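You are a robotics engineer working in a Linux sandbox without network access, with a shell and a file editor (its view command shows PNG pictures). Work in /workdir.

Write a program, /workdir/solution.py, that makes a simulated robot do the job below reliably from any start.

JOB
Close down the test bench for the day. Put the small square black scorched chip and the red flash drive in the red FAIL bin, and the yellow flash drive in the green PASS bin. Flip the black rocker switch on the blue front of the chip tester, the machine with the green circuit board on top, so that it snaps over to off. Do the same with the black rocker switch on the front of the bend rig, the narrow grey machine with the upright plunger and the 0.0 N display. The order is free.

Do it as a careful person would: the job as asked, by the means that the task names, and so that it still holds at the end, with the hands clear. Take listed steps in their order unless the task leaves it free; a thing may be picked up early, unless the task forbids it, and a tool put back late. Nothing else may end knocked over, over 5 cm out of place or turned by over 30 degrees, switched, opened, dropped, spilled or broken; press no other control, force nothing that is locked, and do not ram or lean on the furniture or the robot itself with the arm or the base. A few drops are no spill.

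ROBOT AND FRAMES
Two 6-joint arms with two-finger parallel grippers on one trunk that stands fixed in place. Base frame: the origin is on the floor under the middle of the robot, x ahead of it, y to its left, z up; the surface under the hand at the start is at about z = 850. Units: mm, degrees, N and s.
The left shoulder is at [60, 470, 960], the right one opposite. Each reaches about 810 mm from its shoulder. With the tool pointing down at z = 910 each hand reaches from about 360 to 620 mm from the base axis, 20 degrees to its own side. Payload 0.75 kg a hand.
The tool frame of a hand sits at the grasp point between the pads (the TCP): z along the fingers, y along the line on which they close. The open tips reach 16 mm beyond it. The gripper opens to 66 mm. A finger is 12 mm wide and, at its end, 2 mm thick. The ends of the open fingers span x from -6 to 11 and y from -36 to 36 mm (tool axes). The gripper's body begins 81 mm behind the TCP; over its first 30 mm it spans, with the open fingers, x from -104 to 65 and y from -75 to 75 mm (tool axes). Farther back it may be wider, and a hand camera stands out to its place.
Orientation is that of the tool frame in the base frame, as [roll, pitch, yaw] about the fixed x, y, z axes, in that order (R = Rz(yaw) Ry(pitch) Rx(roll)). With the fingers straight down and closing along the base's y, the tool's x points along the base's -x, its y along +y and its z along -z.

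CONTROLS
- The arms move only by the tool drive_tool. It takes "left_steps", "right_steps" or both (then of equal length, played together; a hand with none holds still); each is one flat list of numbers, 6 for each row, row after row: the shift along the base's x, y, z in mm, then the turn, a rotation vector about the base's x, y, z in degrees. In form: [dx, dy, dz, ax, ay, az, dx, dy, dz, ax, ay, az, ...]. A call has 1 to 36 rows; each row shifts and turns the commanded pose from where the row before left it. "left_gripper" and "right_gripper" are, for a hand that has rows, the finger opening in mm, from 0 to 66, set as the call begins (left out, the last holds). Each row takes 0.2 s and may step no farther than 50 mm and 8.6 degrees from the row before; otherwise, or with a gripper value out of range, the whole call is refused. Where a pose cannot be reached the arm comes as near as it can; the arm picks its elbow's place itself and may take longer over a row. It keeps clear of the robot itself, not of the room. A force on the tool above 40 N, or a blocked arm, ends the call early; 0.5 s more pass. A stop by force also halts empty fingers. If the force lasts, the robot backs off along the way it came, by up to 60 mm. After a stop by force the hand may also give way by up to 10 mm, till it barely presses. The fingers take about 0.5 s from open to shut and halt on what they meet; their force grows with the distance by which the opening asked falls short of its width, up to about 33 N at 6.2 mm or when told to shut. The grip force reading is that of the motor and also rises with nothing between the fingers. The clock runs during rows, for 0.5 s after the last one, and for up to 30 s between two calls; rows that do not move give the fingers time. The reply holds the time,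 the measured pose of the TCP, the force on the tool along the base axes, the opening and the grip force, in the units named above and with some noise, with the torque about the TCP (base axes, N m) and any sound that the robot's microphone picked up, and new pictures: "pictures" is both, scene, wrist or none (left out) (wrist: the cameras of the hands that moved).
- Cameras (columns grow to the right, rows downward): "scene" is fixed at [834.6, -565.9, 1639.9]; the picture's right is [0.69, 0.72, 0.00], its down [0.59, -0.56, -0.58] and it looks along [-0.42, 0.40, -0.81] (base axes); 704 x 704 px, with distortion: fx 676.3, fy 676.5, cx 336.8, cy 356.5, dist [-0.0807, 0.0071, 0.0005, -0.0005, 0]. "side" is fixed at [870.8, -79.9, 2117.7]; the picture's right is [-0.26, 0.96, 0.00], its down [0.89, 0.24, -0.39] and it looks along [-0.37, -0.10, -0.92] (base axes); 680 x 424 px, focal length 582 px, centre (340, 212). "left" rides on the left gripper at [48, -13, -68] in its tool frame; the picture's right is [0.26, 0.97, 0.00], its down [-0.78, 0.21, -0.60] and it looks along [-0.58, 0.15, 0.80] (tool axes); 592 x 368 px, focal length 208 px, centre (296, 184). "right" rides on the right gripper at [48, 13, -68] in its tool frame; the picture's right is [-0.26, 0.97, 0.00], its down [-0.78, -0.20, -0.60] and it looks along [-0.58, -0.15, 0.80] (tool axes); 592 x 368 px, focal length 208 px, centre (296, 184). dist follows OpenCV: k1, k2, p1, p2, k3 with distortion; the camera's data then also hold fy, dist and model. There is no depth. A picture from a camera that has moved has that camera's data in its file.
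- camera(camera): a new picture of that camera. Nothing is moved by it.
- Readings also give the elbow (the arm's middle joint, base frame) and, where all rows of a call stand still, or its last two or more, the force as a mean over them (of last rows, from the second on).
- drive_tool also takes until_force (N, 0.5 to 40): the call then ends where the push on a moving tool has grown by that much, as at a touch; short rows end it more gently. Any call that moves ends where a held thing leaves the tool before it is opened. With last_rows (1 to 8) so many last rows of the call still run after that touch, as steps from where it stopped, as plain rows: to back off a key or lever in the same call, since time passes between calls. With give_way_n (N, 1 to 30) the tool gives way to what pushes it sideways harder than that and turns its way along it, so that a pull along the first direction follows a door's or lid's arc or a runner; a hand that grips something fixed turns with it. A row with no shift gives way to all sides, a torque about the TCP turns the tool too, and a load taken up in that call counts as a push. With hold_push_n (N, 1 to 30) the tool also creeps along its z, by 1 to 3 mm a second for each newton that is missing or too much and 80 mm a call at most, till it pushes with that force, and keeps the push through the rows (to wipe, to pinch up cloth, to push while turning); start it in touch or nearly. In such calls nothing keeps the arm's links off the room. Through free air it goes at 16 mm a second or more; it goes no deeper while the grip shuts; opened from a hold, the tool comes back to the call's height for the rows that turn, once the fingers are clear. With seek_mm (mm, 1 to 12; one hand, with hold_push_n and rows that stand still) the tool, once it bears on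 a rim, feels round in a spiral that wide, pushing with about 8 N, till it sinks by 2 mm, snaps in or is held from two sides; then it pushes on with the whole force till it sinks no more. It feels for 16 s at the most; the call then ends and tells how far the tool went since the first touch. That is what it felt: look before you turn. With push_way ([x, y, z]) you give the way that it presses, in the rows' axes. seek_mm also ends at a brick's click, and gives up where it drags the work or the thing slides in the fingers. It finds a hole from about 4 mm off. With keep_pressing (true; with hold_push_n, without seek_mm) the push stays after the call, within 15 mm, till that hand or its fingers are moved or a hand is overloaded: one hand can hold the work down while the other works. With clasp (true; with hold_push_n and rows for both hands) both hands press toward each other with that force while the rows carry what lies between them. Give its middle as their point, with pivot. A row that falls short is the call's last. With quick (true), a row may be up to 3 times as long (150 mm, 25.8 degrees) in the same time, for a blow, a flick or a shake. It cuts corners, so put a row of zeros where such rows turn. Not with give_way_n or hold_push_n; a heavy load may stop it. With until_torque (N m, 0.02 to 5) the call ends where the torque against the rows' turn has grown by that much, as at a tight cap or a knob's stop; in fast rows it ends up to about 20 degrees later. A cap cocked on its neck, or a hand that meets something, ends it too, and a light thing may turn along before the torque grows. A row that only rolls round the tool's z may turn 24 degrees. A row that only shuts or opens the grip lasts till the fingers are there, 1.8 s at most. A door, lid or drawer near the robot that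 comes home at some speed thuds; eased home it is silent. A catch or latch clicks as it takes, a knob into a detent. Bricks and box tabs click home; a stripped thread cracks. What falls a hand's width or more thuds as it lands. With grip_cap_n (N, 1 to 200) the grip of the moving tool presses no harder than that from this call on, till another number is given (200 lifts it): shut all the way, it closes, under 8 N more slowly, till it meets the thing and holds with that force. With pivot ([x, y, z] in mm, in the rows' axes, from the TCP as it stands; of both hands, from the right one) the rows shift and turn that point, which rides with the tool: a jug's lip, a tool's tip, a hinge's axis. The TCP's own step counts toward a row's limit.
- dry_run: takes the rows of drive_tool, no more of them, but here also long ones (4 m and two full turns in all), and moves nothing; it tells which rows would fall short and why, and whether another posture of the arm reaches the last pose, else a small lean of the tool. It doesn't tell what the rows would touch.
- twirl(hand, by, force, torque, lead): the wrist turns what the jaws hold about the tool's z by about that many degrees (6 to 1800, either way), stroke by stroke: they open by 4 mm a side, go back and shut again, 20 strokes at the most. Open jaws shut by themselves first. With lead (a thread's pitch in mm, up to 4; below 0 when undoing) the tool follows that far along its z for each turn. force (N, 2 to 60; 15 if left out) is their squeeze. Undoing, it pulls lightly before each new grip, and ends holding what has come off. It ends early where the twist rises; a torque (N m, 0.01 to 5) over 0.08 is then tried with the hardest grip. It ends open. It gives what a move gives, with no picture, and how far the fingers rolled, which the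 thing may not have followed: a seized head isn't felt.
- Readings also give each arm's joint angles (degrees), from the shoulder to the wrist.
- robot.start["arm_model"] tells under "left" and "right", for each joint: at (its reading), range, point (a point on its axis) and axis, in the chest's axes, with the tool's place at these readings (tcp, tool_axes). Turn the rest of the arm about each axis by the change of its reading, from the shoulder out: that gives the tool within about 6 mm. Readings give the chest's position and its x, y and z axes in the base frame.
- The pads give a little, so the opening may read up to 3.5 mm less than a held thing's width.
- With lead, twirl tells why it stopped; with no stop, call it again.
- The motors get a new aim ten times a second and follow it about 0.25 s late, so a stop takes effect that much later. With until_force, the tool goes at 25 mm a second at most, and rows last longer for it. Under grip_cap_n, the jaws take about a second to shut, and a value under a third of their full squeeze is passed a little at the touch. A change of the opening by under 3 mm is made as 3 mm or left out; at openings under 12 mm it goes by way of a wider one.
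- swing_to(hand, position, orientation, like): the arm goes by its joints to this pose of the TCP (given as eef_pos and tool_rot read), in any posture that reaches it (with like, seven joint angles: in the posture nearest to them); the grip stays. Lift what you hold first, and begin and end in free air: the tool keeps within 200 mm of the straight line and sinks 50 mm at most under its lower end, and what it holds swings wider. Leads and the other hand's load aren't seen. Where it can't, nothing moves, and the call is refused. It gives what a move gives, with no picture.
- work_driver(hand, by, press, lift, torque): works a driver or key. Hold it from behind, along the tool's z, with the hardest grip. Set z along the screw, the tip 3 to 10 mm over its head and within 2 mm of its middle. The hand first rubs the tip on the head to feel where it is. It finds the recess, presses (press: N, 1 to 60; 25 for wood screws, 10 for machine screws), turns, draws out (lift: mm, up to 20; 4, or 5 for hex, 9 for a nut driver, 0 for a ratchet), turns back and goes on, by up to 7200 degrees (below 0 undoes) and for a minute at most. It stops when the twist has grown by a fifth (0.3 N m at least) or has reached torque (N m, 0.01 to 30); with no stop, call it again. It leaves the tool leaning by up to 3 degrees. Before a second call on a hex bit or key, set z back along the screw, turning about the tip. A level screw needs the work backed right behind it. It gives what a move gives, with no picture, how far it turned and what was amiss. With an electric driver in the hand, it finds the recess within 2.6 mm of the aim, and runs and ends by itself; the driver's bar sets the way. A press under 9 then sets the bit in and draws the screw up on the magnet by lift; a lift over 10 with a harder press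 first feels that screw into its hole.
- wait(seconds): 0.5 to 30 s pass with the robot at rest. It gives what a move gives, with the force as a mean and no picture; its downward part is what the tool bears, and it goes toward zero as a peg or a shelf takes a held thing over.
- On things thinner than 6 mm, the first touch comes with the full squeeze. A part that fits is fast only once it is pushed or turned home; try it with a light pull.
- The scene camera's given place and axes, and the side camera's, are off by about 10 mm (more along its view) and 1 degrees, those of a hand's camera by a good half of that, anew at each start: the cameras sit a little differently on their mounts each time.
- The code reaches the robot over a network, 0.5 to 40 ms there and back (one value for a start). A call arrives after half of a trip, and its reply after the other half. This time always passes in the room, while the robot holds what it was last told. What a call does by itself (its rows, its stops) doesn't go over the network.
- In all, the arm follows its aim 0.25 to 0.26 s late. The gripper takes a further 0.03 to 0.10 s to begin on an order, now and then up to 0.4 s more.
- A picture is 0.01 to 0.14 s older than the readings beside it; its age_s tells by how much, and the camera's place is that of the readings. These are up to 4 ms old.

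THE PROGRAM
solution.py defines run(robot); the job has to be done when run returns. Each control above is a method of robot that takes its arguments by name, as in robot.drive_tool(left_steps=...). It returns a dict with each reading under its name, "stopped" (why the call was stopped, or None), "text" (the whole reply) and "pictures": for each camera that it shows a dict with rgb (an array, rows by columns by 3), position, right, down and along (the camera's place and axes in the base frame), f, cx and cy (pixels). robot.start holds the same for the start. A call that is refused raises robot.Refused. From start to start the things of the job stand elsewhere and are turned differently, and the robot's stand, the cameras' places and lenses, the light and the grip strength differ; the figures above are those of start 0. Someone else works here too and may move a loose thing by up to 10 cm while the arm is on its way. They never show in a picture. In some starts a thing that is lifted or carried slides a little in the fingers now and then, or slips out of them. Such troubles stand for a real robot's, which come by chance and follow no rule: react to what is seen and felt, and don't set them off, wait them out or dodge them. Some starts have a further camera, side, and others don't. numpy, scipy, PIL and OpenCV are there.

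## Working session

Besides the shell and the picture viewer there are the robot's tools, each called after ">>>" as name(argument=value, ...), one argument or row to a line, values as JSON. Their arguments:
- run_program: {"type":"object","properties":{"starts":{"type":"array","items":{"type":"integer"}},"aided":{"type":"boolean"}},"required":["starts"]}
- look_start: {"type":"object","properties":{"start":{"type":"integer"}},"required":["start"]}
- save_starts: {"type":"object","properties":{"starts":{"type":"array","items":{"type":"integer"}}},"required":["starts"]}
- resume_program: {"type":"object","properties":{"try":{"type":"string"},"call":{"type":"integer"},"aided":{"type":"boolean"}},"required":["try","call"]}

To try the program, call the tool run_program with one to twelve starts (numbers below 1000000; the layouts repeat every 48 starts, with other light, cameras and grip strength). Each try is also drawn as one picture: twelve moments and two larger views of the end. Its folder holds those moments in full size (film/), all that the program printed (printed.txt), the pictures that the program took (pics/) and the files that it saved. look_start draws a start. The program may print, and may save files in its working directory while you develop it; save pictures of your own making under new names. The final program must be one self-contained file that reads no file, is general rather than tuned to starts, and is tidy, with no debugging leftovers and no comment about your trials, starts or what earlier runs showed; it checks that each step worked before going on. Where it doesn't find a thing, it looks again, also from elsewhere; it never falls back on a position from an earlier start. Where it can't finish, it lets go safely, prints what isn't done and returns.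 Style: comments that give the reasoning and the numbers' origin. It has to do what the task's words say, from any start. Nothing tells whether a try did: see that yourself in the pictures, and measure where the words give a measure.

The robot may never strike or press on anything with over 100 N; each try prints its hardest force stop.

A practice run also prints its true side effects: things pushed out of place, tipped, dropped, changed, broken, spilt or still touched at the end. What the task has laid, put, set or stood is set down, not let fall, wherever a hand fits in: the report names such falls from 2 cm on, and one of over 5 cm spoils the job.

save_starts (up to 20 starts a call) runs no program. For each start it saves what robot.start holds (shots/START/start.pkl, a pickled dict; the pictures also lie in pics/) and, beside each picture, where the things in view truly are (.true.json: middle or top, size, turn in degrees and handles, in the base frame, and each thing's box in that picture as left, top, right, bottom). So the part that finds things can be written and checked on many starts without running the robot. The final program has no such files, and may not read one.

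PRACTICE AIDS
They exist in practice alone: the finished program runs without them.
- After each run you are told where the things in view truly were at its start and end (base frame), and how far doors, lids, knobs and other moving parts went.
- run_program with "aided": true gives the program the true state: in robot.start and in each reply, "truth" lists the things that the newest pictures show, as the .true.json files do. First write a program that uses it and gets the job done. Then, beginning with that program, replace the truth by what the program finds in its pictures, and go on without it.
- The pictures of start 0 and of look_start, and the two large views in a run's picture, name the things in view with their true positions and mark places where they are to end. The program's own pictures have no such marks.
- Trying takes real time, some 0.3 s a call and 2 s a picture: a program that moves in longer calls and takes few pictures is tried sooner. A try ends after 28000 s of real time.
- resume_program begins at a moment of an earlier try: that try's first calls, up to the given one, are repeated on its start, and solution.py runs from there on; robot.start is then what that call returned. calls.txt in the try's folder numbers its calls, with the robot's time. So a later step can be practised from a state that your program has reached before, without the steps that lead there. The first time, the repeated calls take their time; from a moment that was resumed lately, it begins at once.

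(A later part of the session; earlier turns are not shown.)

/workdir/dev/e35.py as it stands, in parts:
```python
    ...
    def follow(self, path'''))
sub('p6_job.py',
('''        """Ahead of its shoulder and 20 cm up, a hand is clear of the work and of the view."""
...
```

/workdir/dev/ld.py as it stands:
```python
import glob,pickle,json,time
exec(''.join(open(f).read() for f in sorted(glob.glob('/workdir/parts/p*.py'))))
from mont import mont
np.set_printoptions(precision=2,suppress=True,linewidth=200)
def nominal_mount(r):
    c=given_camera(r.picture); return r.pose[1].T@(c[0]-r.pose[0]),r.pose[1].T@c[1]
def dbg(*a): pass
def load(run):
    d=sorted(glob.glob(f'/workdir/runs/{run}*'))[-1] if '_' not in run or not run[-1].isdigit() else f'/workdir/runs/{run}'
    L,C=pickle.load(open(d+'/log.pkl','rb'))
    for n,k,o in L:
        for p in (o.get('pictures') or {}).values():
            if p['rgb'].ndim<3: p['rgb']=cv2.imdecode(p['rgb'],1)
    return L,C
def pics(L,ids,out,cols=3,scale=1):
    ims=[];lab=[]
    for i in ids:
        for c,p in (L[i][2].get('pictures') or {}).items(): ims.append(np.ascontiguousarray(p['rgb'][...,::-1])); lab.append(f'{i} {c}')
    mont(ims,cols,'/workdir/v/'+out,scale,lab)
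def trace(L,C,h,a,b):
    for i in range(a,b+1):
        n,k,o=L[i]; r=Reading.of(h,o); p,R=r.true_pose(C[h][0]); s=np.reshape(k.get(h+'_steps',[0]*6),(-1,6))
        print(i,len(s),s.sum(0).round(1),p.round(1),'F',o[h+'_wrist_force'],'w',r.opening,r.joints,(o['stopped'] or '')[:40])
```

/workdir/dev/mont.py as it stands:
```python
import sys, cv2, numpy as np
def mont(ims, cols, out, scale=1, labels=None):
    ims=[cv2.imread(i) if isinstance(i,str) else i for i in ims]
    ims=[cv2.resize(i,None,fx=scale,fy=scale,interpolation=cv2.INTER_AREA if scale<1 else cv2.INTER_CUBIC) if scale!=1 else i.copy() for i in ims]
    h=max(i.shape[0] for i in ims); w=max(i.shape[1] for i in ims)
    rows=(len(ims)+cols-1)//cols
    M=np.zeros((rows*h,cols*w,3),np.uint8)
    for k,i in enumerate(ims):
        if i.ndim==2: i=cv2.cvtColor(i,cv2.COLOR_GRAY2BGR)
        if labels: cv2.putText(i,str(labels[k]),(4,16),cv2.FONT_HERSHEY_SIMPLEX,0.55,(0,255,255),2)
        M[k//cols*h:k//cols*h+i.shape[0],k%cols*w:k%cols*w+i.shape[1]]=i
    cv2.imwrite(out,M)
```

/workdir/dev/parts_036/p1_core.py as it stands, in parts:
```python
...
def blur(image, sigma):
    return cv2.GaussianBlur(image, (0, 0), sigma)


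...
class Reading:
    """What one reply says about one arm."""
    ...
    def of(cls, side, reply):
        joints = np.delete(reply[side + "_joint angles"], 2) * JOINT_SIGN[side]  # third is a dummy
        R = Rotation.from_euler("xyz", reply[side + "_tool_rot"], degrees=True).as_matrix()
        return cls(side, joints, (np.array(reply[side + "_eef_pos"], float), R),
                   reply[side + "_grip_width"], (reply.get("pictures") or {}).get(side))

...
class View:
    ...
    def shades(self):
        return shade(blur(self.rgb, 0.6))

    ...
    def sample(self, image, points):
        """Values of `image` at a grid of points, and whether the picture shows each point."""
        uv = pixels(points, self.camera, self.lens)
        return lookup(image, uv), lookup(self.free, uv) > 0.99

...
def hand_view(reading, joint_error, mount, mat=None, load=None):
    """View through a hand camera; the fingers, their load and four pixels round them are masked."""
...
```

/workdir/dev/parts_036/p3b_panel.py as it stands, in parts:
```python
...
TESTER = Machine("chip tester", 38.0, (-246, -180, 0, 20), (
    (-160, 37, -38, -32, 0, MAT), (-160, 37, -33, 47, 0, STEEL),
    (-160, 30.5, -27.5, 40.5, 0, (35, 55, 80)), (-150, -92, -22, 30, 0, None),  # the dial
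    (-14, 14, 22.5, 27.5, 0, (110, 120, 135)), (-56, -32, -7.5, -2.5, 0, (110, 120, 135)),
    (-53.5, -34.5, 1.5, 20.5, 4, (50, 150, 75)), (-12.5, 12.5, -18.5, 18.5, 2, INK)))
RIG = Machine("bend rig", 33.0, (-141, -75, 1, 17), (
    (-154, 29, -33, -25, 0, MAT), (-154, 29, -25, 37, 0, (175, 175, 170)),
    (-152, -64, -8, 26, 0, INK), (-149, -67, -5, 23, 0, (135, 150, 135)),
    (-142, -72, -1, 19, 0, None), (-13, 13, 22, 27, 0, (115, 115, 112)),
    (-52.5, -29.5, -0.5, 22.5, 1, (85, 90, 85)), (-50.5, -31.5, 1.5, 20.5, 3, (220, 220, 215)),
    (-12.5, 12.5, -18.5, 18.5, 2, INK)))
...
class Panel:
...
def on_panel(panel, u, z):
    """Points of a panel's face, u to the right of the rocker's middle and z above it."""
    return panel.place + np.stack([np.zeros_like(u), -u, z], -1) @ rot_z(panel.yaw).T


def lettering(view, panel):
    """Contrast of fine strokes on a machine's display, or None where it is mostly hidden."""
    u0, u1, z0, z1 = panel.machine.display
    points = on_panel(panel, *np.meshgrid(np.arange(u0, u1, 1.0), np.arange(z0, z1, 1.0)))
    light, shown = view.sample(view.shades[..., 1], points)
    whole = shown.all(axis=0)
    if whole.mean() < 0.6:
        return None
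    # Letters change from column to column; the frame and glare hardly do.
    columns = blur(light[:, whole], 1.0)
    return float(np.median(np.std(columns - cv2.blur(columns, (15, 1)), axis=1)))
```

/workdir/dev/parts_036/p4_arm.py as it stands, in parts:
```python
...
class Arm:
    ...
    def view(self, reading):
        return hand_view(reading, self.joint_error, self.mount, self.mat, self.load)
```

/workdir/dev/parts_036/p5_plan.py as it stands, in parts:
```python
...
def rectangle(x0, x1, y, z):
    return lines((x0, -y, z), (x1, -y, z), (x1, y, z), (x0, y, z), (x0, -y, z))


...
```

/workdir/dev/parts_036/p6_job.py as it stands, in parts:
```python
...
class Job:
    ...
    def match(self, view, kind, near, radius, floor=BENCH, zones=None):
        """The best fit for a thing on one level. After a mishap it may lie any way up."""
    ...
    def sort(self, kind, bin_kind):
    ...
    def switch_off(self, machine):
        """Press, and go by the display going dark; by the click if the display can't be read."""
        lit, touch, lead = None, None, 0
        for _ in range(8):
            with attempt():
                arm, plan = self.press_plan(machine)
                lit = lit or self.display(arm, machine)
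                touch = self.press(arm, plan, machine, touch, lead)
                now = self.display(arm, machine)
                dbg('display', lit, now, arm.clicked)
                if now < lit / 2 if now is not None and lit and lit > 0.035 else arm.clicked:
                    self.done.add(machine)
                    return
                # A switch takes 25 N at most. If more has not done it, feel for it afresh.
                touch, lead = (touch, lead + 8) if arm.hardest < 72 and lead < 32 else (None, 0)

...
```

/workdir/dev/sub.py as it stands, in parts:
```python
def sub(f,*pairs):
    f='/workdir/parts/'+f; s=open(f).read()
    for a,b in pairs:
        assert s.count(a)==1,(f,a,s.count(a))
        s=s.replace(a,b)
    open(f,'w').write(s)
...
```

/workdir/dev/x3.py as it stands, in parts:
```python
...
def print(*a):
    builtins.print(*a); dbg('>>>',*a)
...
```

```bash
cd /workdir && cat parts/p1_core.py
```

```text
"""Close down the test bench: sort a chip and two flash drives into bins, switch two machines off.

The arms' readings are some degrees off, so each arm first calibrates itself from a few pictures
of the bench and of its own fingers. After that, every thing is looked at again from close by,
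right before the hand touches it, and again afterwards to check the result.
Units are mm, degrees and N. A pose is a pair (position, rotation matrix) in the base frame.
"""
import re
from contextlib import contextmanager
from dataclasses import dataclass, replace
from functools import cached_property
from itertools import combinations, product

import cv2
import numpy as np
from scipy.optimize import least_squares, minimize
from scipy.spatial.transform import Rotation

BENCH = 850.0  # height of the bench top, as given with the job
UP = np.array([0.0, 0.0, 1.0])


# ---------------------------------------------------------------- geometry

def turn(vector):
    """Rotation matrix of a rotation vector in degrees."""
    return Rotation.from_rotvec(vector, degrees=True).as_matrix()


def turn_between(start, end):
    """Rotation vector, about the base axes, that takes one orientation to another."""
    return Rotation.from_matrix(end @ start.T).as_rotvec(degrees=True)


def rot_z(angle):
    c, s = np.cos(np.radians(angle)), np.sin(np.radians(angle))
    return np.array([[c, -s, 0], [s, c, 0], [0, 0, 1]])


def rot_y(angle):
    c, s = np.cos(np.radians(angle)), np.sin(np.radians(angle))
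    return np.array([[c, 0, s], [0, 1, 0], [-s, 0, c]])


def bearing(vector):
    return np.degrees(np.arctan2(vector[1], vector[0]))


def tool_turn(yaw, lean=0.0, toward=None):
    """Fingers down, the camera looking out along `yaw`, the tips swung by `lean` to `toward`."""
    toward = yaw if toward is None else toward
    return rot_z(toward) @ rot_y(-lean) @ rot_z(yaw - toward) @ rot_y(180)


def given_camera(picture):
    """The camera pose that comes with a picture; its axes are rounded, so square them up."""
    u, _, v = np.linalg.svd(np.array([picture[k] for k in ("right", "down", "along")], float).T)
    return np.array(picture["position"], float), u @ v


def pixels(points, camera, lens):
    """Array coordinates of points in a picture; what lies behind the lens lands far outside."""
    local = (points - camera[0]) @ camera[1]
    depth = np.maximum(local[..., 2], 1e-3)
    x, y = local[..., 0] / depth, local[..., 1] / depth
    if lens.get("dist") is not None:
        k1, k2, p1, p2, k3 = lens["dist"]
        r = np.minimum(x * x + y * y, 1.5)  # the polynomial folds back far outside the picture
        gain = 1 + r * (k1 + r * (k2 + r * k3))
        x, y = (x * gain + 2 * p1 * x * y + p2 * (r + 2 * x * x),
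                y * gain + p1 * (r + 2 * y * y) + 2 * p2 * x * y)
    uv = np.stack([lens["f"] * x + lens["cx"], lens.get("fy", lens["f"]) * y + lens["cy"]], -1)
    return np.clip(uv - 0.5, -3e3, 3e3)


def lookup(image, uv):
    """Bilinear values at a 2-D array of array coordinates; zero outside the image."""
    return cv2.remap(image, uv.astype(np.float32), None, cv2.INTER_LINEAR)


def level_grid(low, high, step, z):
    """Points of a level rectangle: rows run along x, columns along y."""
    x, y = np.meshgrid(np.arange(low[0], high[0], step), np.arange(low[1], high[1], step),
                       indexing="ij")
    return np.dstack([x, y, np.full_like(x, z)])


def ramp(value, low, high):
    return np.clip((value - low) / (high - low), 0, 1).astype(np.float32)


def blur(image, sigma):
    return cv2.GaussianBlur(image, (0, 0), sigma)


# ---------------------------------------------------------------- the arm's build

# Link lengths from robot.start["arm_model"]. Joints here: waist, shoulder, elbow, forearm roll,
# wrist pitch, wrist roll, all zero with the arm pointing straight up.
SHOULDER = {"left": np.array([60.0, 470.0, 960.0]), "right": np.array([60.0, -470.0, 960.0])}
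JOINT_SIGN = {"left": np.array([-1, 1, 1, -1, 1, -1]), "right": np.ones(6)}
UPPER_ARM = np.array([59.55, 0.0, 300.0])
FOREARM = 300.0
HAND = 199.7
UPPER_LENGTH = np.linalg.norm(UPPER_ARM)
STRETCHED = UPPER_LENGTH + FOREARM  # shoulder to wrist with a straight elbow
OPEN = 66.0

# A finger in the tool frame, y counted outward from its pad, measured in the hand cameras'
# pictures. Its three straight outline edges (inner, tip, outer) each run with the finger on the
# same side; hull and root enclose all of it.
TIP = np.array([2.5, 0.0, 16.0])
FINGER_EDGES = np.array([[[-3.9, 0.45, 14.9], [-26.0, 6.4, -46.1]],
                         [[7.2, 0.35, 16.2], [-2.4, 0.25, 16.0]],
                         [[15.8, 22.3, -31.1], [6.2, 2.45, 14.9]]])
FINGER_HULL = np.array([[-3, 0, 16], [8, 0, 16], [7, 3, 16], [-27, 5, -48], [27, 5, -49],
                        [17, 25, -31], [19, 33, -39], [20, 33, -47], [-22, 34, -44]])
FINGER_ROOT = np.array(list(product((-30, 25), (4, 27), (-50, -72))))


def forward(side, q):
    R = rot_z(q[0]) @ rot_y(q[1])
    elbow = SHOULDER[side] + R @ UPPER_ARM
    R = R @ rot_y(q[2])
    wrist = elbow + FOREARM * R[:, 2]
    R = R @ rot_z(q[3]) @ rot_y(q[4]) @ rot_z(q[5])
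    return wrist + HAND * R[:, 2], R


def stretch(side, pose):
    """How far the wrist is from the shoulder."""
    return np.linalg.norm(pose[0] - HAND * pose[1][:, 2] - SHOULDER[side])


def inverse(side, pose):
    """Joints for a pose, elbow up and forearm not flipped; a straight arm where it is too far."""
    w = pose[0] - HAND * pose[1][:, 2] - SHOULDER[side]
    d = min(np.linalg.norm(w), STRETCHED - 1e-3)
    crank = np.degrees(np.arctan2(UPPER_ARM[0], UPPER_ARM[2]))
    lift = np.arccos((UPPER_LENGTH ** 2 + d * d - FOREARM ** 2) / (2 * UPPER_LENGTH * d))
    bend = np.arccos((d * d - UPPER_LENGTH ** 2 - FOREARM ** 2) / (2 * UPPER_LENGTH * FOREARM))
    waist = bearing(w)
    shoulder = np.degrees(np.arctan2(np.hypot(w[0], w[1]), w[2]) - lift) - crank
    elbow = np.degrees(bend) + crank
    M = (rot_z(waist) @ rot_y(shoulder + elbow)).T @ pose[1]
    roll = (bearing(M[:, 2]) + 90) % 180 - 90
    M = rot_z(roll).T @ M
    pitch = np.degrees(np.arctan2(M[0, 2], M[2, 2]))
    return np.array([waist, shoulder, elbow, roll, pitch, bearing((rot_y(pitch).T @ M)[:, 0])])


def on_fingers(points, opening):
    """Points of one finger, placed on both fingers of a gripper with this opening."""
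    points = points + [0, opening / 2, 0]
    return np.array([points * [1, -1, 1], points])


@dataclass
class Reading:
    """What one reply says about one arm."""
    side: str
    joints: np.ndarray
    pose: tuple
    opening: float
    picture: dict

    @classmethod
    def of(cls, side, reply):
        joints = np.delete(reply[side + "_joint angles"], 2) * JOINT_SIGN[side]  # third is a dummy
        R = Rotation.from_euler("xyz", reply[side + "_tool_rot"], degrees=True).as_matrix()
        return cls(side, joints, (np.array(reply[side + "_eef_pos"], float), R),
                   reply[side + "_grip_width"], (reply.get("pictures") or {}).get(side))

    def true_pose(self, joint_error):
        """The read pose, which is finer than the read joints, moved by the joints' errors."""
        p0, R0 = forward(self.side, self.joints)
        p1, R1 = forward(self.side, self.joints + joint_error)
        return self.pose[0] + p1 - p0, R1 @ R0.T @ self.pose[1]


def mounted(tool, mount):
    """Pose of a camera that sits at `mount` in the frame of the tool."""
    return tool[0] + tool[1] @ mount[0], tool[1] @ mount[1]


def nudged(pose, change):
    return pose[0] + change[:3], turn(change[3:]) @ pose[1]


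# ---------------------------------------------------------------- pictures

class View:
    """A picture, the pose of its camera, and which of its pixels the fingers leave free."""

    def __init__(self, picture, camera=None, free=None, mat=None, hand=None):
        self.lens, self.hand = picture, hand
        self.rgb = np.asarray(picture["rgb"], np.float32)
        self.camera = camera or given_camera(picture)
        self.free = np.ones(self.rgb.shape[:2], np.float32) if free is None else free
        self.mat = mat  # the colour of the bench mat in this camera, if it is known already

    @cached_property
    def shades(self):
        return shade(blur(self.rgb, 0.6))

    @cached_property
    def classes(self):
        return colour_classes(self.rgb, mat_colour([self]) if self.mat is None else self.mat)

    def sample(self, image, points):
        """Values of `image` at a grid of points, and whether the picture shows each point."""
        uv = pixels(points, self.camera, self.lens)
        return lookup(image, uv), lookup(self.free, uv) > 0.99

    def grain(self, points):
        """Length on a level surface that one pixel covers there."""
        ray = points - self.camera[0]
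        return (ray ** 2).sum(-1) / np.maximum(-ray[..., 2], 1) / self.lens["f"]

    def since(self, earlier):
        """Only what has changed before a fixed camera, and 12 pixels round it. Once it is
        blurred, the noise stays below 6 levels; twice that is a change."""
        changed = np.abs(blur(self.rgb - earlier.rgb, 1.0)).max(axis=2) > 12
        free = cv2.dilate(changed.astype(np.float32), np.ones((25, 25), np.uint8))
        return View(self.lens, free=free, mat=mat_colour([self]))


def hand_view(reading, joint_error, mount, mat=None, load=None):
    """View through a hand camera; the fingers, their load and four pixels round them are masked."""
    free = np.ones(reading.picture["rgb"].shape[:2], np.uint8)
    parts = [*on_fingers(FINGER_HULL, reading.opening), *on_fingers(FINGER_ROOT, reading.opening)]
    if load:
        parts.append(np.vstack([load.outline, load.outline + load.kind.size[2] * load.up]))
    for part in parts:
        outline = cv2.convexHull(pixels(part, mount, reading.picture).round().astype(np.int32))
        cv2.fillConvexPoly(free, outline, 0)
        cv2.polylines(free, [outline], True, 0, 8)
    camera = mounted(reading.true_pose(joint_error), mount)
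    return View(reading.picture, camera, free.astype(np.float32), mat, reading.side)
```

```bash
cd /workdir/dev && grep -E 'panel|display|press|cal ' ../runs/036_start72/dbg.txt | cut -c1-200; grep -l 'display 0.0645' ../runs/03*/dbg.txt; cat ../parts/p4_arm.py
```

```text
20 cal right 8 [ 44.1  18.6 -69.1] [ 0.  -0.1  0.5  0.7 -2.1 -1.8] 608
20 panel chip tester [753.2 -85.  884.3] -4.5 0.78
20 panel bend rig [ 730.4 -317.7  881.7] -4.1 0.82
125 cal left 8 [ 36.6  -8.  -66.5] [-0.   0.9 -0.2  2.8  0.5 -1.2] 348
125 panel chip tester [755.5 -75.4 882.5] -3.5 0.75
125 panel bend rig [ 731.6 -299.1  880.8] -3.5 0.79
158 press Press(side='right', lean=74, swing=0, cost=np.float64(26.18141024802179)) 792.9377089336554 0
172 display 0.10263143479824066 0.05716533213853836 True
172 press Press(side='right', lean=74, swing=0, cost=np.float64(26.18141024802179)) 792.9377089336554 8
186 display 0.10263143479824066 0.047794781625270844 False
188 press Press(side='right', lean=74, swing=0, cost=np.float64(0.0)) 687.4893949292141 0
204 display 0.25107383728027344 0.006743572186678648 True
../runs/034_start62/dbg.txt


# ---------------------------------------------------------------- moving an arm

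STILL = np.zeros(6)  # a row that only lets time pass


def rows_between(a, b, pace):
    """Equal rows from one pose to another, none longer than `pace` mm or 8 degrees."""
    step = np.r_[b[0] - a[0], turn_between(a[1], b[1])]
    n = int(max(np.linalg.norm(step[:3]) / pace, np.linalg.norm(step[3:]) / 8)) + 1
    return [step / n] * n


class Setback(Exception):
    """A step did not work out. The hand draws back, and the job goes on from a fresh look."""


@contextmanager
def attempt(*other_troubles):
    """Run a step that may not work out: a setback is told, and does not end the job."""
    try:
        yield
    except (Setback, *other_troubles) as trouble:
        print(f"Setback: {trouble}.")


class Arm:
    """One arm, steered by its true pose: the reading, corrected by the calibration.

    The soft joints rest up to 2 cm off their command, so every move is given as a step from
    where the hand is, and is followed by corrections where the place matters.
    """

    def __init__(self, robot, side):
        self.robot, self.side = robot, side
        self.reply, self.reading = robot.start, Reading.of(side, robot.start)
        (p, R), camera = self.reading.pose, given_camera(self.reading.picture)
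        self.mount = R.T @ (camera[0] - p), R.T @ camera[1]
        # Ahead of its shoulder and 20 cm up, a hand is clear of the work and of the view.
        self.rest = SHOULDER[side] + [290, 0, 100], tool_turn(0)
        self.joint_error = np.zeros(6)
        self.calibrated = False
        self.mat = None  # the bench mat's colour in this hand's camera
        self.panels = {}  # the machines' fronts as this arm has measured them
        self.grip = OPEN
        self.load, self.grasp = None, None  # what it holds, and the plan by which it took that
        self.ground = 0.0  # how much higher than expected the fingers last met the bench
        self.clicked, self.hardest = False, 0.0  # what a push has sounded and felt like

    @property
    def pose(self):
        return self.reading.true_pose(self.joint_error)

    def drive(self, rows, grip=None, **options):
        """Play rows; tells why they were stopped, or None."""
        if grip is not None or self.reply.get("stopped"):  # a stop also halts the fingers
            self.grip = self.grip if grip is None else float(grip)
            options[self.side + "_gripper"] = self.grip
        for first in range(0, len(rows), 36):
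            options[self.side + "_steps"] = np.ravel(rows[first:first + 36]).astype(float).tolist()
            self.reply = self.robot.drive_tool(**options)
            self.reading = Reading.of(self.side, self.reply)
            self.clicked |= "click" in str(self.reply.get("heard"))
            if self.reply["stopped"]:
                force = re.search(r"at (\d+) N", self.reply["stopped"])
                self.hardest = max(self.hardest, float(force[1]) if force else 0)
                break
        return self.reply["stopped"]

    def swing_to_rest(self):
        """An arm may start with a straight elbow, where friction reads as 40 N and stops any move
        along a line. By its joints it gets away."""
        joints = np.insert(inverse(self.side, self.rest), 2, 0)
        self.reply = self.robot.swing_to(hand=self.side, position=self.rest[0].tolist(),
                                         orientation=[180, 0, 180], like=joints.tolist())
        self.reading = Reading.of(self.side, self.reply)

    def follow(self, path, pace=35.0, **options):
        """Go through a list of poses on straight lines, `pace` mm a row."""
        rows = [row for a, b in zip([self.pose] + path, path) for row in rows_between(a, b, pace)]
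        return self.drive(rows + [STILL], **options)

    def sweep(self, goal):
        """A straight line to `goal` on which the hand turns as the joints would turn it, so the
        wrist never takes the short way through its end stop."""
        start, end = self.reading.joints + self.joint_error, inverse(self.side, goal)
        here = self.pose[0]
        n = int(np.abs(end - start).max() / 20) + 1
        return [(here + s * (goal[0] - here), forward(self.side, start + s * (end - start))[1])
                for s in np.arange(1, n) / n] + [goal]

    def miss(self, goal):
        """How far off the hand is, in mm or degrees, whichever is more."""
        p, R = self.pose
        return max(np.linalg.norm(goal[0] - p), np.linalg.norm(turn_between(R, goal[1])))

    def settle(self, goal, within, tries=3):
        for _ in range(tries):
            if self.miss(goal) > within:
                self.follow([goal], pace=10)

    def land(self, goal, touch):
        """Go down to `goal`, with `touch` on till the hand bears; tells how high it ended.

        Going down freely, friction reads as up to 8 N and may hold the hand 2 cm behind its
        command. So a touch is more force with some trailing, or much trailing near the goal.
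        Near its shoulder the arm is as stiff as 4 N a mm, and takes shorter steps.
        """
        step = np.interp(np.hypot(*(goal[0] - SHOULDER[self.side])[:2]), (300, 500), (1.5, 3))
        stopped = self.follow([goal], pace=5)
        trailing = max(self.pose[0][2] - goal[0][2], 0)
        for _ in range(16):
            height = self.pose[0][2] - goal[0][2]
            pushed = self.reply[self.side + "_wrist_force"][2] > 11
            bears = trailing > (1 if pushed else 18 + 2 * max(height, 0))
            if stopped or bears or height < 3 and not touch:
                break
            stopped = self.drive([[0, 0, -step, 0, 0, 0], STILL])
            trailing = max(trailing + step - height + self.pose[0][2] - goal[0][2], 0)
        return self.pose[0][2] - goal[0][2]

        """Move the fingers; a stop by force halts them, so they may need telling again."""
        for _ in range(3):
            if not self.drive([STILL] * 4, grip=opening):
                break

    def look(self):
        """A picture from the hand at rest. It is older than its reading, so wait a row first."""
        self.drive([STILL], pictures="wrist")
        return self.view(self.reading)

    def view(self, reading):
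        return hand_view(reading, self.joint_error, self.mount, self.mat, self.load)
```

```bash
cd /workdir/dev && cat > t_disp.py <<'EOF'
from ld import *
import sys,re,os
out=[]
for d in sorted(glob.glob('/workdir/runs/03[0-6]_*')):
    run=os.path.basename(d)
    if not os.path.exists(d+'/log.pkl'): continue
    T=open(d+'/dbg.txt').read().splitlines()
    if not any(' display ' in t for t in T): continue
    L,C=pickle.load(open(d+'/log.pkl','rb'))
    P={};side=None;m=0;lit=None;cur=None
    for t in T:
        w=t.split()
        if len(w)<2: continue
        if w[1]=='cal': side=w[2]
        if w[1]=='panel':
            mm=re.match(r'\d+ panel (.*?) \[(.*)\] (\S+) (\S+)',t); mach=TESTER if 'tester' in mm[1] else RIG
            if float(mm[4])>0.67: P[side,mach]=Panel(mach,np.array(mm[2].split(),float),float(mm[3]),float(mm[4]))
        if w[1]=='press':
            ps=re.search(r"side='(\w+)'",t)[1]; pi=int(w[0])
        if w[1]=='display':
            first=w[2]!=lit
            if first and lit is not None: m+=1
            lit=w[2]; mach=(TESTER,RIG)[min(m,1)]
            for i,tag in ([(pi,'lit')] if first else [])+[(int(w[0]),'after')]:
                o=L[i][2]
                if ps not in (o.get('pictures') or {}) or (ps,mach) not in P: print('skip',run,i); continue
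                p=o['pictures'][ps]
                if p['rgb'].ndim<3: p['rgb']=cv2.imdecode(p['rgb'],1)
                out.append((run,tag,mach.name,Reading.of(ps,o).__dict__,C[ps],P[ps,mach].place,P[ps,mach].yaw))
pickle.dump(out,open('disp.pkl','wb')); print(len(out))
EOF
python3 t_disp.py
cat > t_disp2.py <<'EOF'
from ld import *
D=pickle.load(open('disp.pkl','rb'))
ims=[];lab=[]
for run,tag,name,r,c,place,yaw in D:
    if 'tester' not in name or tag!='lit': continue
    v=hand_view(Reading(**r),*c); P=Panel(TESTER,place,yaw,1)
    u0,u1,z0,z1=TESTER.display
    pts=on_panel(P,*np.meshgrid(np.arange(u0-25,u1+25,.5),np.arange(z1+20,z0-20,-.5)))
    im,sh=v.sample(v.rgb,pts); im=np.clip(im*1.5,0,255).astype(np.uint8)[...,::-1].copy()
    cv2.rectangle(im,(50,40),(50+2*(u1-u0),40+2*(z1-z0)),(0,0,255),1)
    ims.append(im); lab.append(f'{run[:3]} {run[9:]} {lettering(v,P):.2f}')
mont(ims,6,'/workdir/v/a.png',1,lab)
EOF
python3 t_disp2.py
```

```text
175
```

View /workdir/v/a.png

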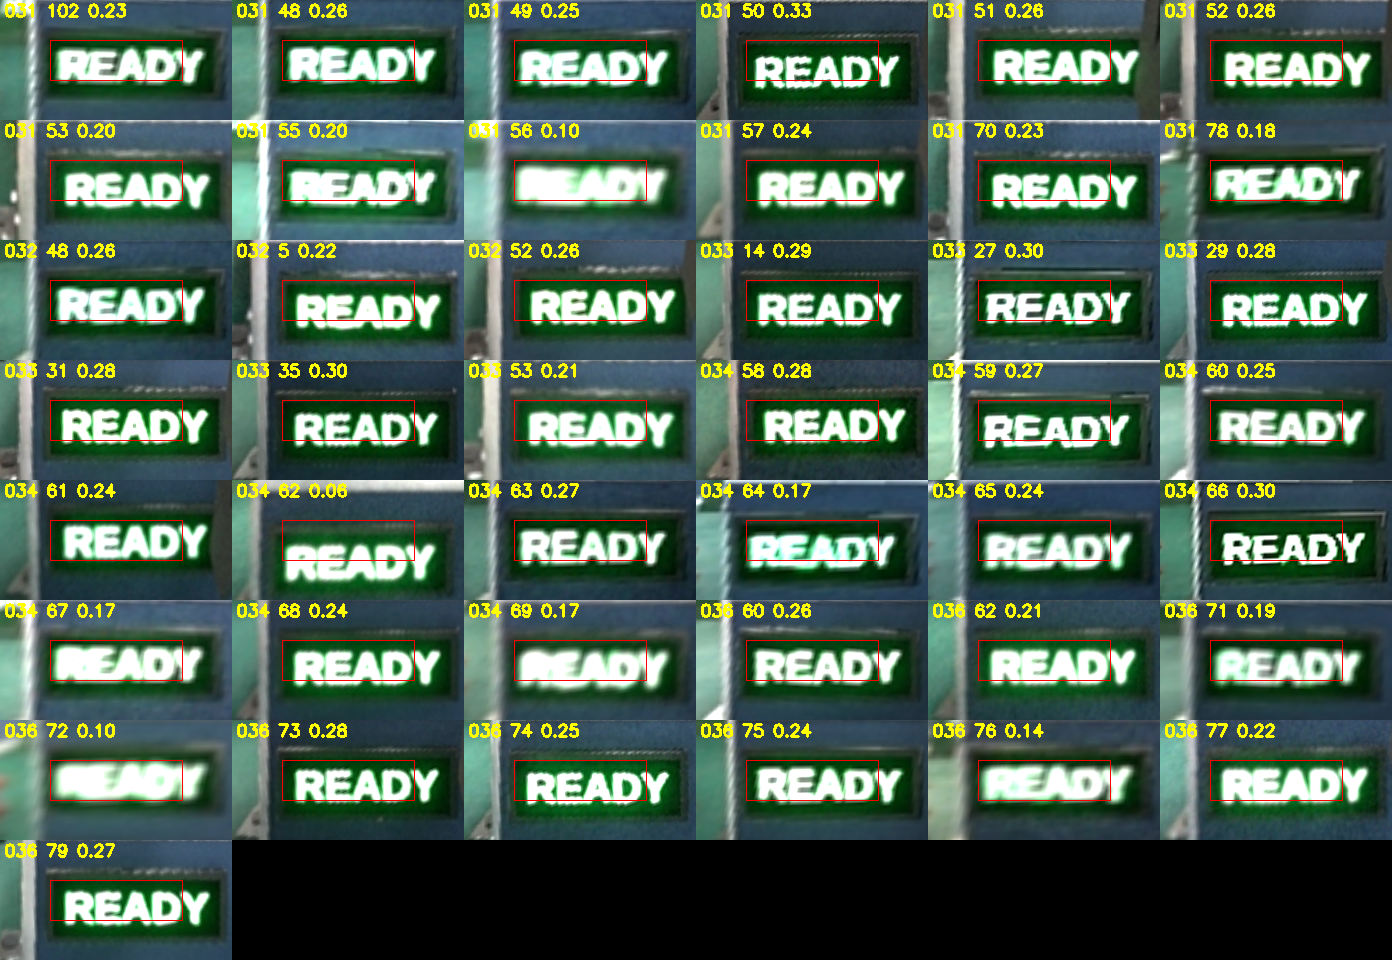

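```bash
cd /workdir/dev && sed -e "s/'tester' not in name/'tester' in name/; s/TESTER/RIG/g; s/im\*1.5/im/" t_disp2.py > t_disp3.py && python3 t_disp3.py
cat > t_disp4.py <<'EOF'
from ld import *
D=pickle.load(open('disp.pkl','rb'))
def let(view,panel,box,off,q,k=15):
    u0,u1,z0,z1=box
    points = on_panel(panel, *np.meshgrid(np.arange(u0, u1, 1.0), np.arange(z0, z1, 1.0)))
    light, shown = view.sample(np.log(blur(view.rgb,0.6)[...,1]+off), points)
    whole = shown.all(axis=0)
    if whole.mean() < 0.6: return np.nan
    columns = blur(light[:, whole], 1.0)
    return float(np.percentile(np.std(columns - cv2.blur(columns, (k, 1)), axis=1),q))
V=[(run,tag,name,hand_view(Reading(**r),*c),Panel(None,place,yaw,1)) for run,tag,name,r,c,place,yaw in D]
np.set_printoptions(precision=3)
for name,boxes in (('chip tester',[(-246,-180,0,20),(-238,-172,-3,17)]),('bend rig',[(-141,-75,1,17)])):
  for box in boxes:
    for off in (12,40):
      for q in (50,75):
        lit={r:let(v,P,box,off,q) for r,t,n,v,P in V if n==name and t=='lit'}
        aft=[(r,let(v,P,box,off,q)) for r,t,n,v,P in V if n==name and t=='after']
        print(name,box,off,q,'lit',np.sort(list(lit.values()))[:4],'dark',np.sort([a for r,a in aft])[-5:],'ratio',np.sort([a/lit[r] for r,a in aft])[-5:])
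EOF
python3 t_disp4.py
```

```text
chip tester (-246, -180, 0, 20) 12 50 lit [0.064 0.103 0.104 0.145] dark [0.076 0.08  0.09  0.214 0.253] ratio [0.462 0.487 0.561 0.952 1.095]
chip tester (-246, -180, 0, 20) 12 75 lit [0.108 0.11  0.152 0.179] dark [0.079 0.082 0.093 0.219 0.3  ] ratio [0.305 0.465 0.555 1.005 1.068]
chip tester (-246, -180, 0, 20) 40 50 lit [0.048 0.085 0.088 0.119] dark [0.038 0.04  0.044 0.176 0.208] ratio [0.307 0.317 0.377 0.951 1.089]
chip tester (-246, -180, 0, 20) 40 75 lit [0.091 0.092 0.126 0.149] dark [0.039 0.042 0.045 0.182 0.247] ratio [0.183 0.301 0.367 1.006 1.061]
chip tester (-238, -172, -3, 17) 12 50 lit [0.071 0.086 0.117 0.134] dark [0.036 0.041 0.046 0.167 0.27 ] ratio [0.244 0.31  0.353 1.009 1.123]
chip tester (-238, -172, -3, 17) 12 75 lit [0.082 0.099 0.125 0.142] dark [0.044 0.048 0.05  0.177 0.281] ratio [0.243 0.354 0.354 1.014 1.084]
chip tester (-238, -172, -3, 17) 40 50 lit [0.062 0.072 0.097 0.112] dark [0.017 0.017 0.02  0.141 0.226] ratio [0.136 0.152 0.202 1.012 1.119]
chip tester (-238, -172, -3, 17) 40 75 lit [0.069 0.084 0.105 0.12 ] dark [0.019 0.021 0.021 0.148 0.235] ratio [0.134 0.167 0.196 1.007 1.072]
bend rig (-141, -75, 1, 17) 12 50 lit [0.144 0.149 0.157 0.216] dark [0.01  0.011 0.011 0.011 0.012] ratio [0.032 0.032 0.032 0.033 0.035]
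bend rig (-141, -75, 1, 17) 12 75 lit [0.156 0.162 0.165 0.226] dark [0.011 0.011 0.011 0.012 0.012] ratio [0.033 0.033 0.035 0.035 0.036]
bend rig (-141, -75, 1, 17) 40 50 lit [0.117 0.124 0.129 0.171] dark [0.009 0.009 0.009 0.009 0.01 ] ratio [0.035 0.036 0.036 0.037 0.037]
bend rig (-141, -75, 1, 17) 40 75 lit [0.125 0.134 0.134 0.179] dark [0.009 0.009 0.009 0.01  0.01 ] ratio [0.036 0.036 0.037 0.038 0.039]
```

View /workdir/v/a.png

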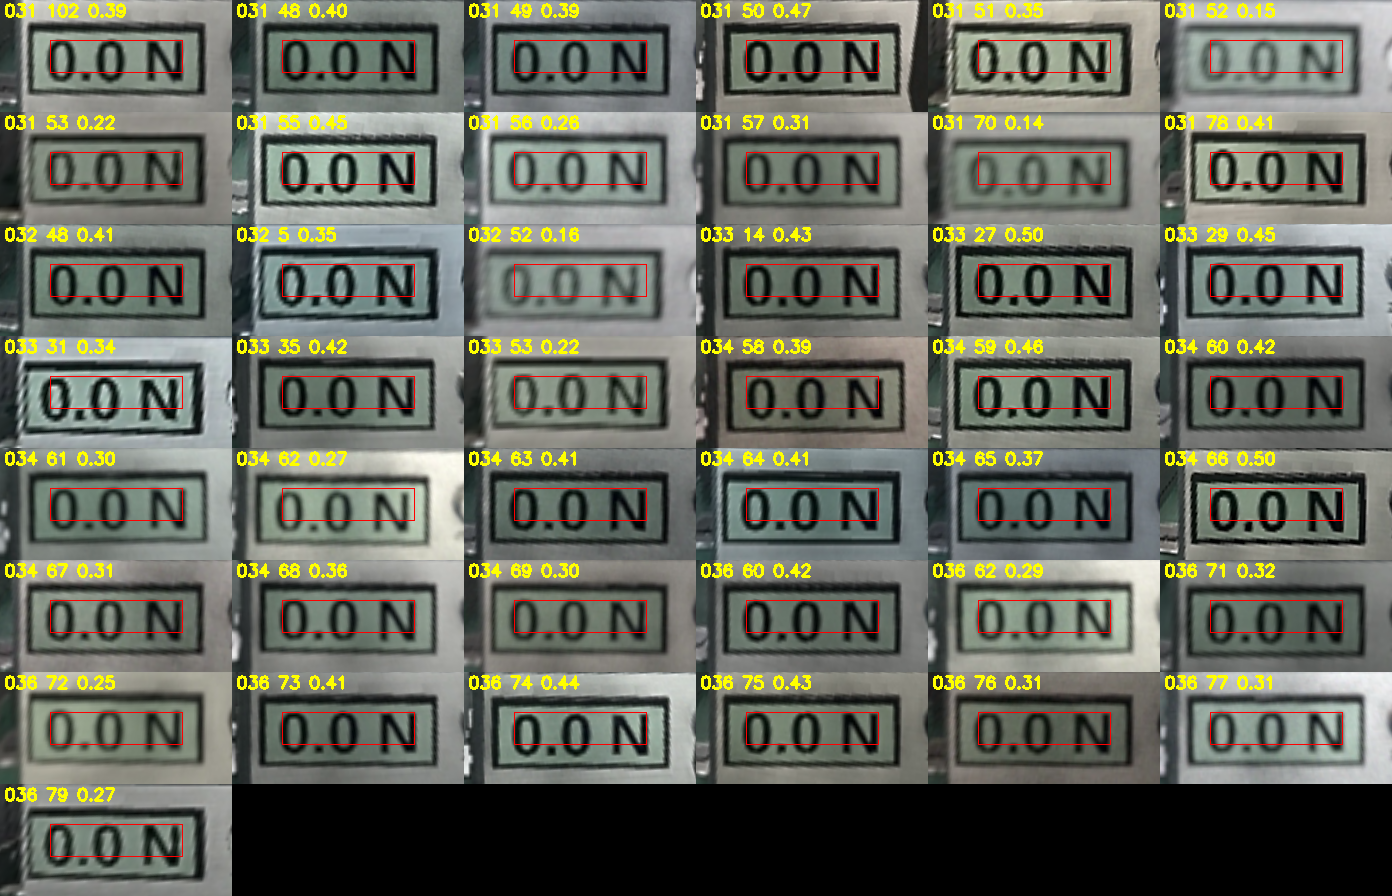

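```bash
cd /workdir/dev && cat > s.py <<'EOF'
from sub import sub
sub('p3b_panel.py',("(-246, -180, 0, 20)","(-238, -172, -3, 17)"),
("""    light, shown = view.sample(view.shades[..., 1], points)
""","""    # The 40 levels keep the grain of a dark display from counting as contrast.
    light, shown = view.sample(np.log(blur(view.rgb[..., 1], 0.6) + 40), points)
"""))
sub('p6_job.py',("""                if now < lit / 2 if now is not None and lit and lit > 0.035 else arm.clicked:
""","""                # A blank display has a contrast of up to 0.02, blurred lettering 0.06 or more.
                readable = now is not None and lit is not None and lit > 0.035
                if now < lit / 2 if readable else arm.clicked:
"""))
EOF
python3 s.py; cd ..; sed -n 286,368p parts/p6_job.py; cat parts/p3a_see.py
```

```text
        for shift in ways_out(room, thing):
            moved = replace(thing, place=thing.place + shift, view=None)
            plan = self.grasp_plan(arm, moved) and plan_slide(arm.side, room, thing, shift)
            if plan:
                dbg('slide', shift, plan.cost, plan.pose[0], inverse(arm.side, plan.pose))
                self.travel(arm, plan.above, 0)
                arm.settle(plan.above, 3)
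                for share in (0.45, 0.18):
                    self.go(arm, [between(plan.pose, plan.above, share)], pace=12)
                arm.land(plan.pose, touch=True)
                p, R = arm.pose
                arm.follow([(p + np.r_[shift, 0], R)], pace=4, hold_push_n=3, push_way=[0, 0, -1])
                dbg('slid', arm.pose[0] - p, arm.reply[arm.side + '_wrist_force'])
                self.go(arm, [raised(arm.side, arm.pose, 45)], pace=12)
                self.upset.add(thing.kind)
                self.remember(replace(moved, within=None, fresh=False))
                return True
        return False

    def turn_over(self, arm, chip):
        """Right a chip that has fallen face down: take it with the hand leaning back as far as its
        body allows, and let go of it leaning forward. With no room for that, move it first."""
        self.turnings += 1
        room = replace(self.room(arm, CHIP), litter=0)  # the usual margin still clears the boards
        places = [chip.place + shift for shift in ways_out(room, chip) or [0]]
        grasp = plan_grasp(arm.side, room, chip, leans=(-38,), skews=(0,))
        if grasp:  # held 5 mm off its middle, the chip hangs lower
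            grasp.pose = nudged(grasp.pose, np.r_[-8 * grasp.pose[1][:2, 2], 0, 0, 0, 0])
        if grasp and plan_topple(arm.side, room, places, Load.of(chip, grasp.pose)):
            self.pick(arm, chip, grasp)
            plan = plan_topple(arm.side, room, places, arm.load) or grasp
            self.set_down(arm, plan, BENCH, lambda view: True)
        else:
            self.pick(arm, chip)
            self.put_on_bench(arm, arm)

    def pick(self, arm, thing, plan=None):
        """Go down in stages, looking at each, since the thing may be moved at any time. If it was
        lost from sight before and yet lies where it did, it is only hidden from close by."""
        kind, plan = thing.kind, plan or self.grasp_plan(arm, thing)
        if plan is None:
            way = self.grasp_plan(self.other(arm), thing) or self.draw_clear(arm, thing)
            if not way and thing.score < CERTAIN:  # more likely a part of something else
                self.doubted[kind].append(self.known.pop(kind).place)
            raise Setback(f"the {arm.side} hand had no room to take the {kind.name}")
        dbg('grasp', plan.cost, plan.pose[0], plan.opening, inverse(arm.side, plan.pose))
        self.travel(arm, plan.above, plan.opening)
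        arm.settle(plan.above, 4)
        shift = np.zeros(3)
        hidden = np.linalg.norm(thing.place - self.broken_off.pop(kind, np.inf)) < 5
        for share in (1, 0.45, 0.18, 0):
            p, R = between(plan.pose, plan.above, share)
            if share == 0:
                height = arm.land((p + shift, R), touch=True)
                dbg('landed', height)
                if height > 10:
                    raise Setback(f"something is in the way beside the {kind.name}")
                arm.ground = height
            elif share < 1:
                self.go(arm, [(p + shift, R)], pace=12)
            fit = self.spot(arm.look(), kind, thing.place + shift[:2], 25)
            dbg('  close', share, fit.place - thing.place, round(fit.yaw - thing.yaw), round(fit.score, 2), arm.pose[0] - p - shift)
            if fit.score >= PLAUSIBLE and np.linalg.norm(seen_shift(thing, fit)) < 11:
                shift = seen_shift(thing, fit)
            elif not hidden:
                self.broken_off[kind] = thing.place
                raise Setback(f"the {kind.name} seems to have moved")
        self.pinch(arm, replace(thing, place=thing.place + shift[:2]), plan)

    def pinch(self, arm, thing, plan):
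        """The pads give by up to 3.5 mm; any other width is not the thing, or not squarely."""
        kind = thing.kind
        arm.set_grip(0)
        dbg('width', arm.reading.opening)
        widths = kind.size[1:2] if kind is CHIP else kind.size[1:]  # a drive may lie on its side
        if not any(-5 < arm.reading.opening - width < 4 for width in widths):
            arm.set_grip(plan.opening)
            self.upset.add(kind)
            raise Setback(f"the fingers missed the {kind.name}")
        arm.load, arm.grasp = replace(Load.of(thing, arm.pose), width=arm.reading.opening), plan
        del self.known[kind]

    def deepen_grip(self, arm):


# ---------------------------------------------------------------- finding loose things

@dataclass(frozen=True)
class Kind:
    """A box-shaped thing, and the nested rectangles that it shows from above.

    A zone is (length, width, colour class, least share of that class), from the inside out;
    a minus before the class means anything else. Sizes are measured in unwarped pictures.
    """
    name: str
    size: tuple  # length, width, height
    step: float  # cell size that still resolves the zones
    zones: tuple
    overturned: tuple = ()  # other sets of zones, for how it may lie after a fall


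def drive_kind(colour):
    """A pale label on a coloured body with plain back and sides; the size leaves out the plug."""
    around = (61, 35, "-" + colour, 0.45)
    return Kind(colour + " flash drive", (46, 19, 9), 1.5,
                ((33, 12, "pale", 0.3), (45, 19, colour, 0.25), around),
                tuple(((44, width, colour, 0.4), around) for width in (17, 8)))


def bin_kind(name, colour):
    return Kind(name, (160, 110, 50), 5.0,
                ((160, 110, colour, 0.45), (188, 138, "-" + colour, 0.6)))


# A fallen chip may show its plain green underside, or lie among the small chips of a test board.
UNDERSIDE = ((26, 26, "leaf", 0.45), (42, 42, "-leaf", 0.4))
CHIP = Kind("scorched chip", (27, 27, 3), 2.5, ((25, 25, "black", 0.4), (47, 47, "ground", 0.65)),
            (UNDERSIDE, ((24, 24, "black", 0.4), (36, 36, "-black", 0.4))))
RED_DRIVE, YELLOW_DRIVE = drive_kind("red"), drive_kind("yellow")
FAIL_BIN, PASS_BIN = bin_kind("FAIL bin", "red"), bin_kind("PASS bin", "leaf")
DRIVES, BINS = (RED_DRIVE, YELLOW_DRIVE), (FAIL_BIN, PASS_BIN)
LABEL_ON_RED = ((33, 12, "pale", 0.3), (47, 27, "red", 0.5))  # the red drive in the red bin
BIN_FLOOR = BENCH + 3.0
# A whole thing scores 0.7 to 0.9, and what looks most like one (the end of a black handle) up to
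# 0.65. Less will do to know a thing again near its last place, or to be worth a closer look.
CERTAIN, SURE, PLAUSIBLE = 0.68, 0.6, 0.42
MAT_COLOUR = np.array([60.0, 115.0, 98.0], np.float32)  # the bench mat under white light
WORK_AREA = (np.array([170.0, -850.0]), np.array([820.0, 850.0]))  # all that the arms can reach


@dataclass
class Found:
    kind: Kind
    place: np.ndarray  # middle of its footprint, x and y
    yaw: float  # direction of its length
    score: float  # 1 for a whole, sharp outline
    floor: float = BENCH
    view: View = None
    within: Kind = None  # the bin that the same picture shows it in
    face_down: bool = False
    fresh: bool = False  # it has turned up where a fixed camera saw nothing like it before


def mat_colour(views):
    """The mat fills much of every wide picture, so it serves as the white balance."""
    samples = [view.sample(view.rgb, level_grid(*WORK_AREA, 8.0, BENCH)) for view in views]
    colours = np.vstack([colours[shown] for colours, shown in samples])
    r, g, b = colours.T
    teal = colours[(g > 1.25 * r) & (b > 0.7 * g) & (b < 1.12 * g) & (g > 30)]
    return np.median(teal, axis=0) if len(teal) > 50 else MAT_COLOUR


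def surroundings(image):
    """Median, over a patch far larger than the chip, of an image that runs from 0 to 1."""
    small = (np.clip(cv2.resize(image, None, fx=0.25, fy=0.25), 0, 1) * 255).astype(np.uint8)
    return cv2.resize(cv2.medianBlur(small, 41), image.shape[::-1]) / 255


def colour_classes(rgb, mat):
    """Maps from 0 to 1 of how well each pixel fits each colour class."""
    gain = MAT_COLOUR / mat
    # Glare greys the mat, which is no colour cast: take over only part of the red ratio.
    gain[0] = np.sqrt(gain[0] * gain[1] * gain[1] / gain[2])
    r, g, b = (blur(rgb, 0.6) * gain).transpose(2, 0, 1)
    bright = np.maximum(np.maximum(r, g), b) + 8  # 8 levels keep noise down in the dark
    vivid = (bright - 8 - np.minimum(np.minimum(r, g), b)) / bright
    green = (g - r) / bright
    blueness = (b - r) / np.maximum(g - r, 4)  # 0.7 on the mat, whatever the glare
    lit = np.maximum(surroundings(bright / 400) * 400, MAT_COLOUR[1])
    # Right under a lamp the mat is all but grey; its last tint of green still gives it away.
    glare = ramp(green, 0.02, 0.07) * ramp(bright / lit, 0.85, 1) * ramp(blueness, 1.4, 1.1)
    classes = {
        "red": ramp((r - g) / bright, 0.12, 0.32) * ramp((g - b) / bright, 0.25, 0.12),
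        "yellow": ramp((g - b) / bright, 0.15, 0.38) * ramp(r / (g + 1), 0.75, 0.95),
        "leaf": ramp(green, 0.04, 0.12) * ramp(blueness, 0.58, 0.33),
        "mat": ramp(green, 0.08, 0.2) * ramp(np.abs(blueness - 0.7), 0.35, 0.2),
        "pale": ramp(vivid, 0.38, 0.2) * ramp(bright, 90, 130),
        # In glare the chip is as bright as the mat, but it stays the duller of the two.
        "black": ramp(vivid / (surroundings(vivid) + 0.02), 0.8, 0.45)
        * ramp(bright / lit, 1.5, 1.1) * (1 - glare),
    }
    ground = np.max([classes[colour] for colour in ("mat", "red", "leaf")] + [glare], axis=0)
    return classes | {"ground": ground * (1 - classes["black"])}


def box_kernel(length, width, yaw, step, size):
    """Soft-edged mask of a turned rectangle, on a square grid of `size` cells."""
    x, y = np.meshgrid(*[(np.arange(size) - size // 2) * step] * 2, indexing="ij")
    c, s = np.cos(np.radians(yaw)), np.sin(np.radians(yaw))
    outside = np.maximum(np.abs(c * x + s * y) - length / 2, np.abs(c * y - s * x) - width / 2)
    return ramp(outside, step / 2, -step / 2)


def evidence(view, kind, colour, grid):
    """One colour class over a grid on the floor, for a thing this high; a half where unseen."""
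    layers = []
    # Unwarped at the level of its foot, a bin smears away from the camera, and at the level of
    # its rim toward it; what both have in common is its exact footprint.
    for height in [kind.size[2]] + [0] * (kind in BINS):
        points = grid + height * UP
        layer, shown = view.sample(view.classes[colour.lstrip("-")], points)
        layers.append(np.where(shown & (view.grain(points) < 2.3 * kind.step), layer, 0.5))
    layer = np.min(layers, axis=0).astype(np.float32)
    return 1 - layer if colour.startswith("-") else layer


def search_box(view, kind, zones, low, high, floor, step, yaws, avoid=()):
    """Best place and yaw of a thing. All zones must fit, so their scores multiply."""
    rim = int(np.hypot(*zones[-1][:2]) / 2 / step) + 1
    grid = level_grid(low - rim * step, high + (rim + 1) * step, step, floor)
    maps = [evidence(view, kind, zone[2], grid) for zone in zones]
    places = grid[rim:-rim, rim:-rim, :2]
    allowed = np.ones(places.shape[:2], np.float32)
    for place in avoid:
        allowed *= np.linalg.norm(places - place, axis=2) > kind.size[0]
    best = None
    for yaw in yaws:
        score, inner = allowed, 0
        for (length, width, _, least), layer in zip(zones, maps):
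            box = box_kernel(length, width, yaw, step, 2 * rim + 1)
            share = cv2.matchTemplate(layer, (box - inner) / np.sum(box - inner), cv2.TM_CCORR)
            score, inner = score * ramp(share, least, 1), box
        cell = np.unravel_index(score.argmax(), score.shape)
        fit = float(score[cell]) ** (1 / len(zones))
        if best is None or fit > best.score:
            best = Found(kind, places[cell], yaw, fit, floor, view)
    return best


def find_thing(view, kind, near=None, radius=0.0, floor=BENCH, zones=None, avoid=()):
    """The best fit for a thing in one view, within `radius` of `near` or anywhere in reach."""
    low, high = WORK_AREA if near is None else (near - radius, near + radius)
    zones, step = zones or kind.zones, kind.step
    yaws = np.arange(0, 90 if kind is CHIP else 180, 10.0)
    coarse = search_box(view, kind, zones, low, high, floor, step, yaws, avoid)
    if coarse.score == 0:
        return coarse
    return search_box(view, kind, zones, coarse.place - 1.5 * step, coarse.place + 1.5 * step,
                      floor, step / 5, coarse.yaw + np.arange(-9, 9.1, 1.0))


def seen_shift(thing, fit):
    """How far a new fit lies beside a thing. Along a low line of sight, a few mm of error in
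    height look like a large shift, so only the part across that line counts."""
    shift = np.r_[fit.place - thing.place, 0]
    sight = np.r_[fit.place, fit.floor] - fit.view.camera[0]
    return (shift - sight * (shift @ sight) / (sight @ sight)) * [1, 1, 0]


def in_frame_of(thing, points):
    """Level coordinates of points along and across a thing."""
    return (points[..., :2] - thing.place) @ rot_z(thing.yaw)[:2, :2]


def beyond_outline(thing, points):
    """How far points lie outside a thing's footprint; below zero inside it."""
    return np.max(np.abs(in_frame_of(thing, points)) - np.array(thing.kind.size[:2]) / 2, axis=-1)


def bin_is_there(view, box):
    """Whether the part of a bin that a close view shows is where it was measured before."""
    grid = level_grid(box.place - 130, box.place + 130, 3.0, BENCH)
    colour, beyond = evidence(view, box.kind, box.kind.zones[0][2], grid), beyond_outline(box, grid)
    seen = colour != 0.5
    inside, outside = colour[seen & (beyond < -8)], colour[seen & (beyond > 8) & (beyond < 25)]
    return len(inside) > 60 and inside.mean() > 0.65 and np.sum(outside) < 20 + 0.15 * len(outside)


def shows_floor(view, box, place):
    """Whether a place lies in a bin, and the line of sight to it passes inside the rim."""
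    sight = view.camera[0] - np.r_[place, BIN_FLOOR]
    at_rim = place + sight[:2] * min((BENCH + box.kind.size[2] - BIN_FLOOR) / sight[2], 1)
    return beyond_outline(box, place) < -5 and beyond_outline(box, at_rim) < 0


def mat_share(view, points, unseen=1.0):
    """Share of some points on the bench that is bare mat."""
    mat, shown = view.sample(view.classes["mat"], points.reshape(1, -1, 3))
    return np.mean(np.where(shown, mat, unseen))
```

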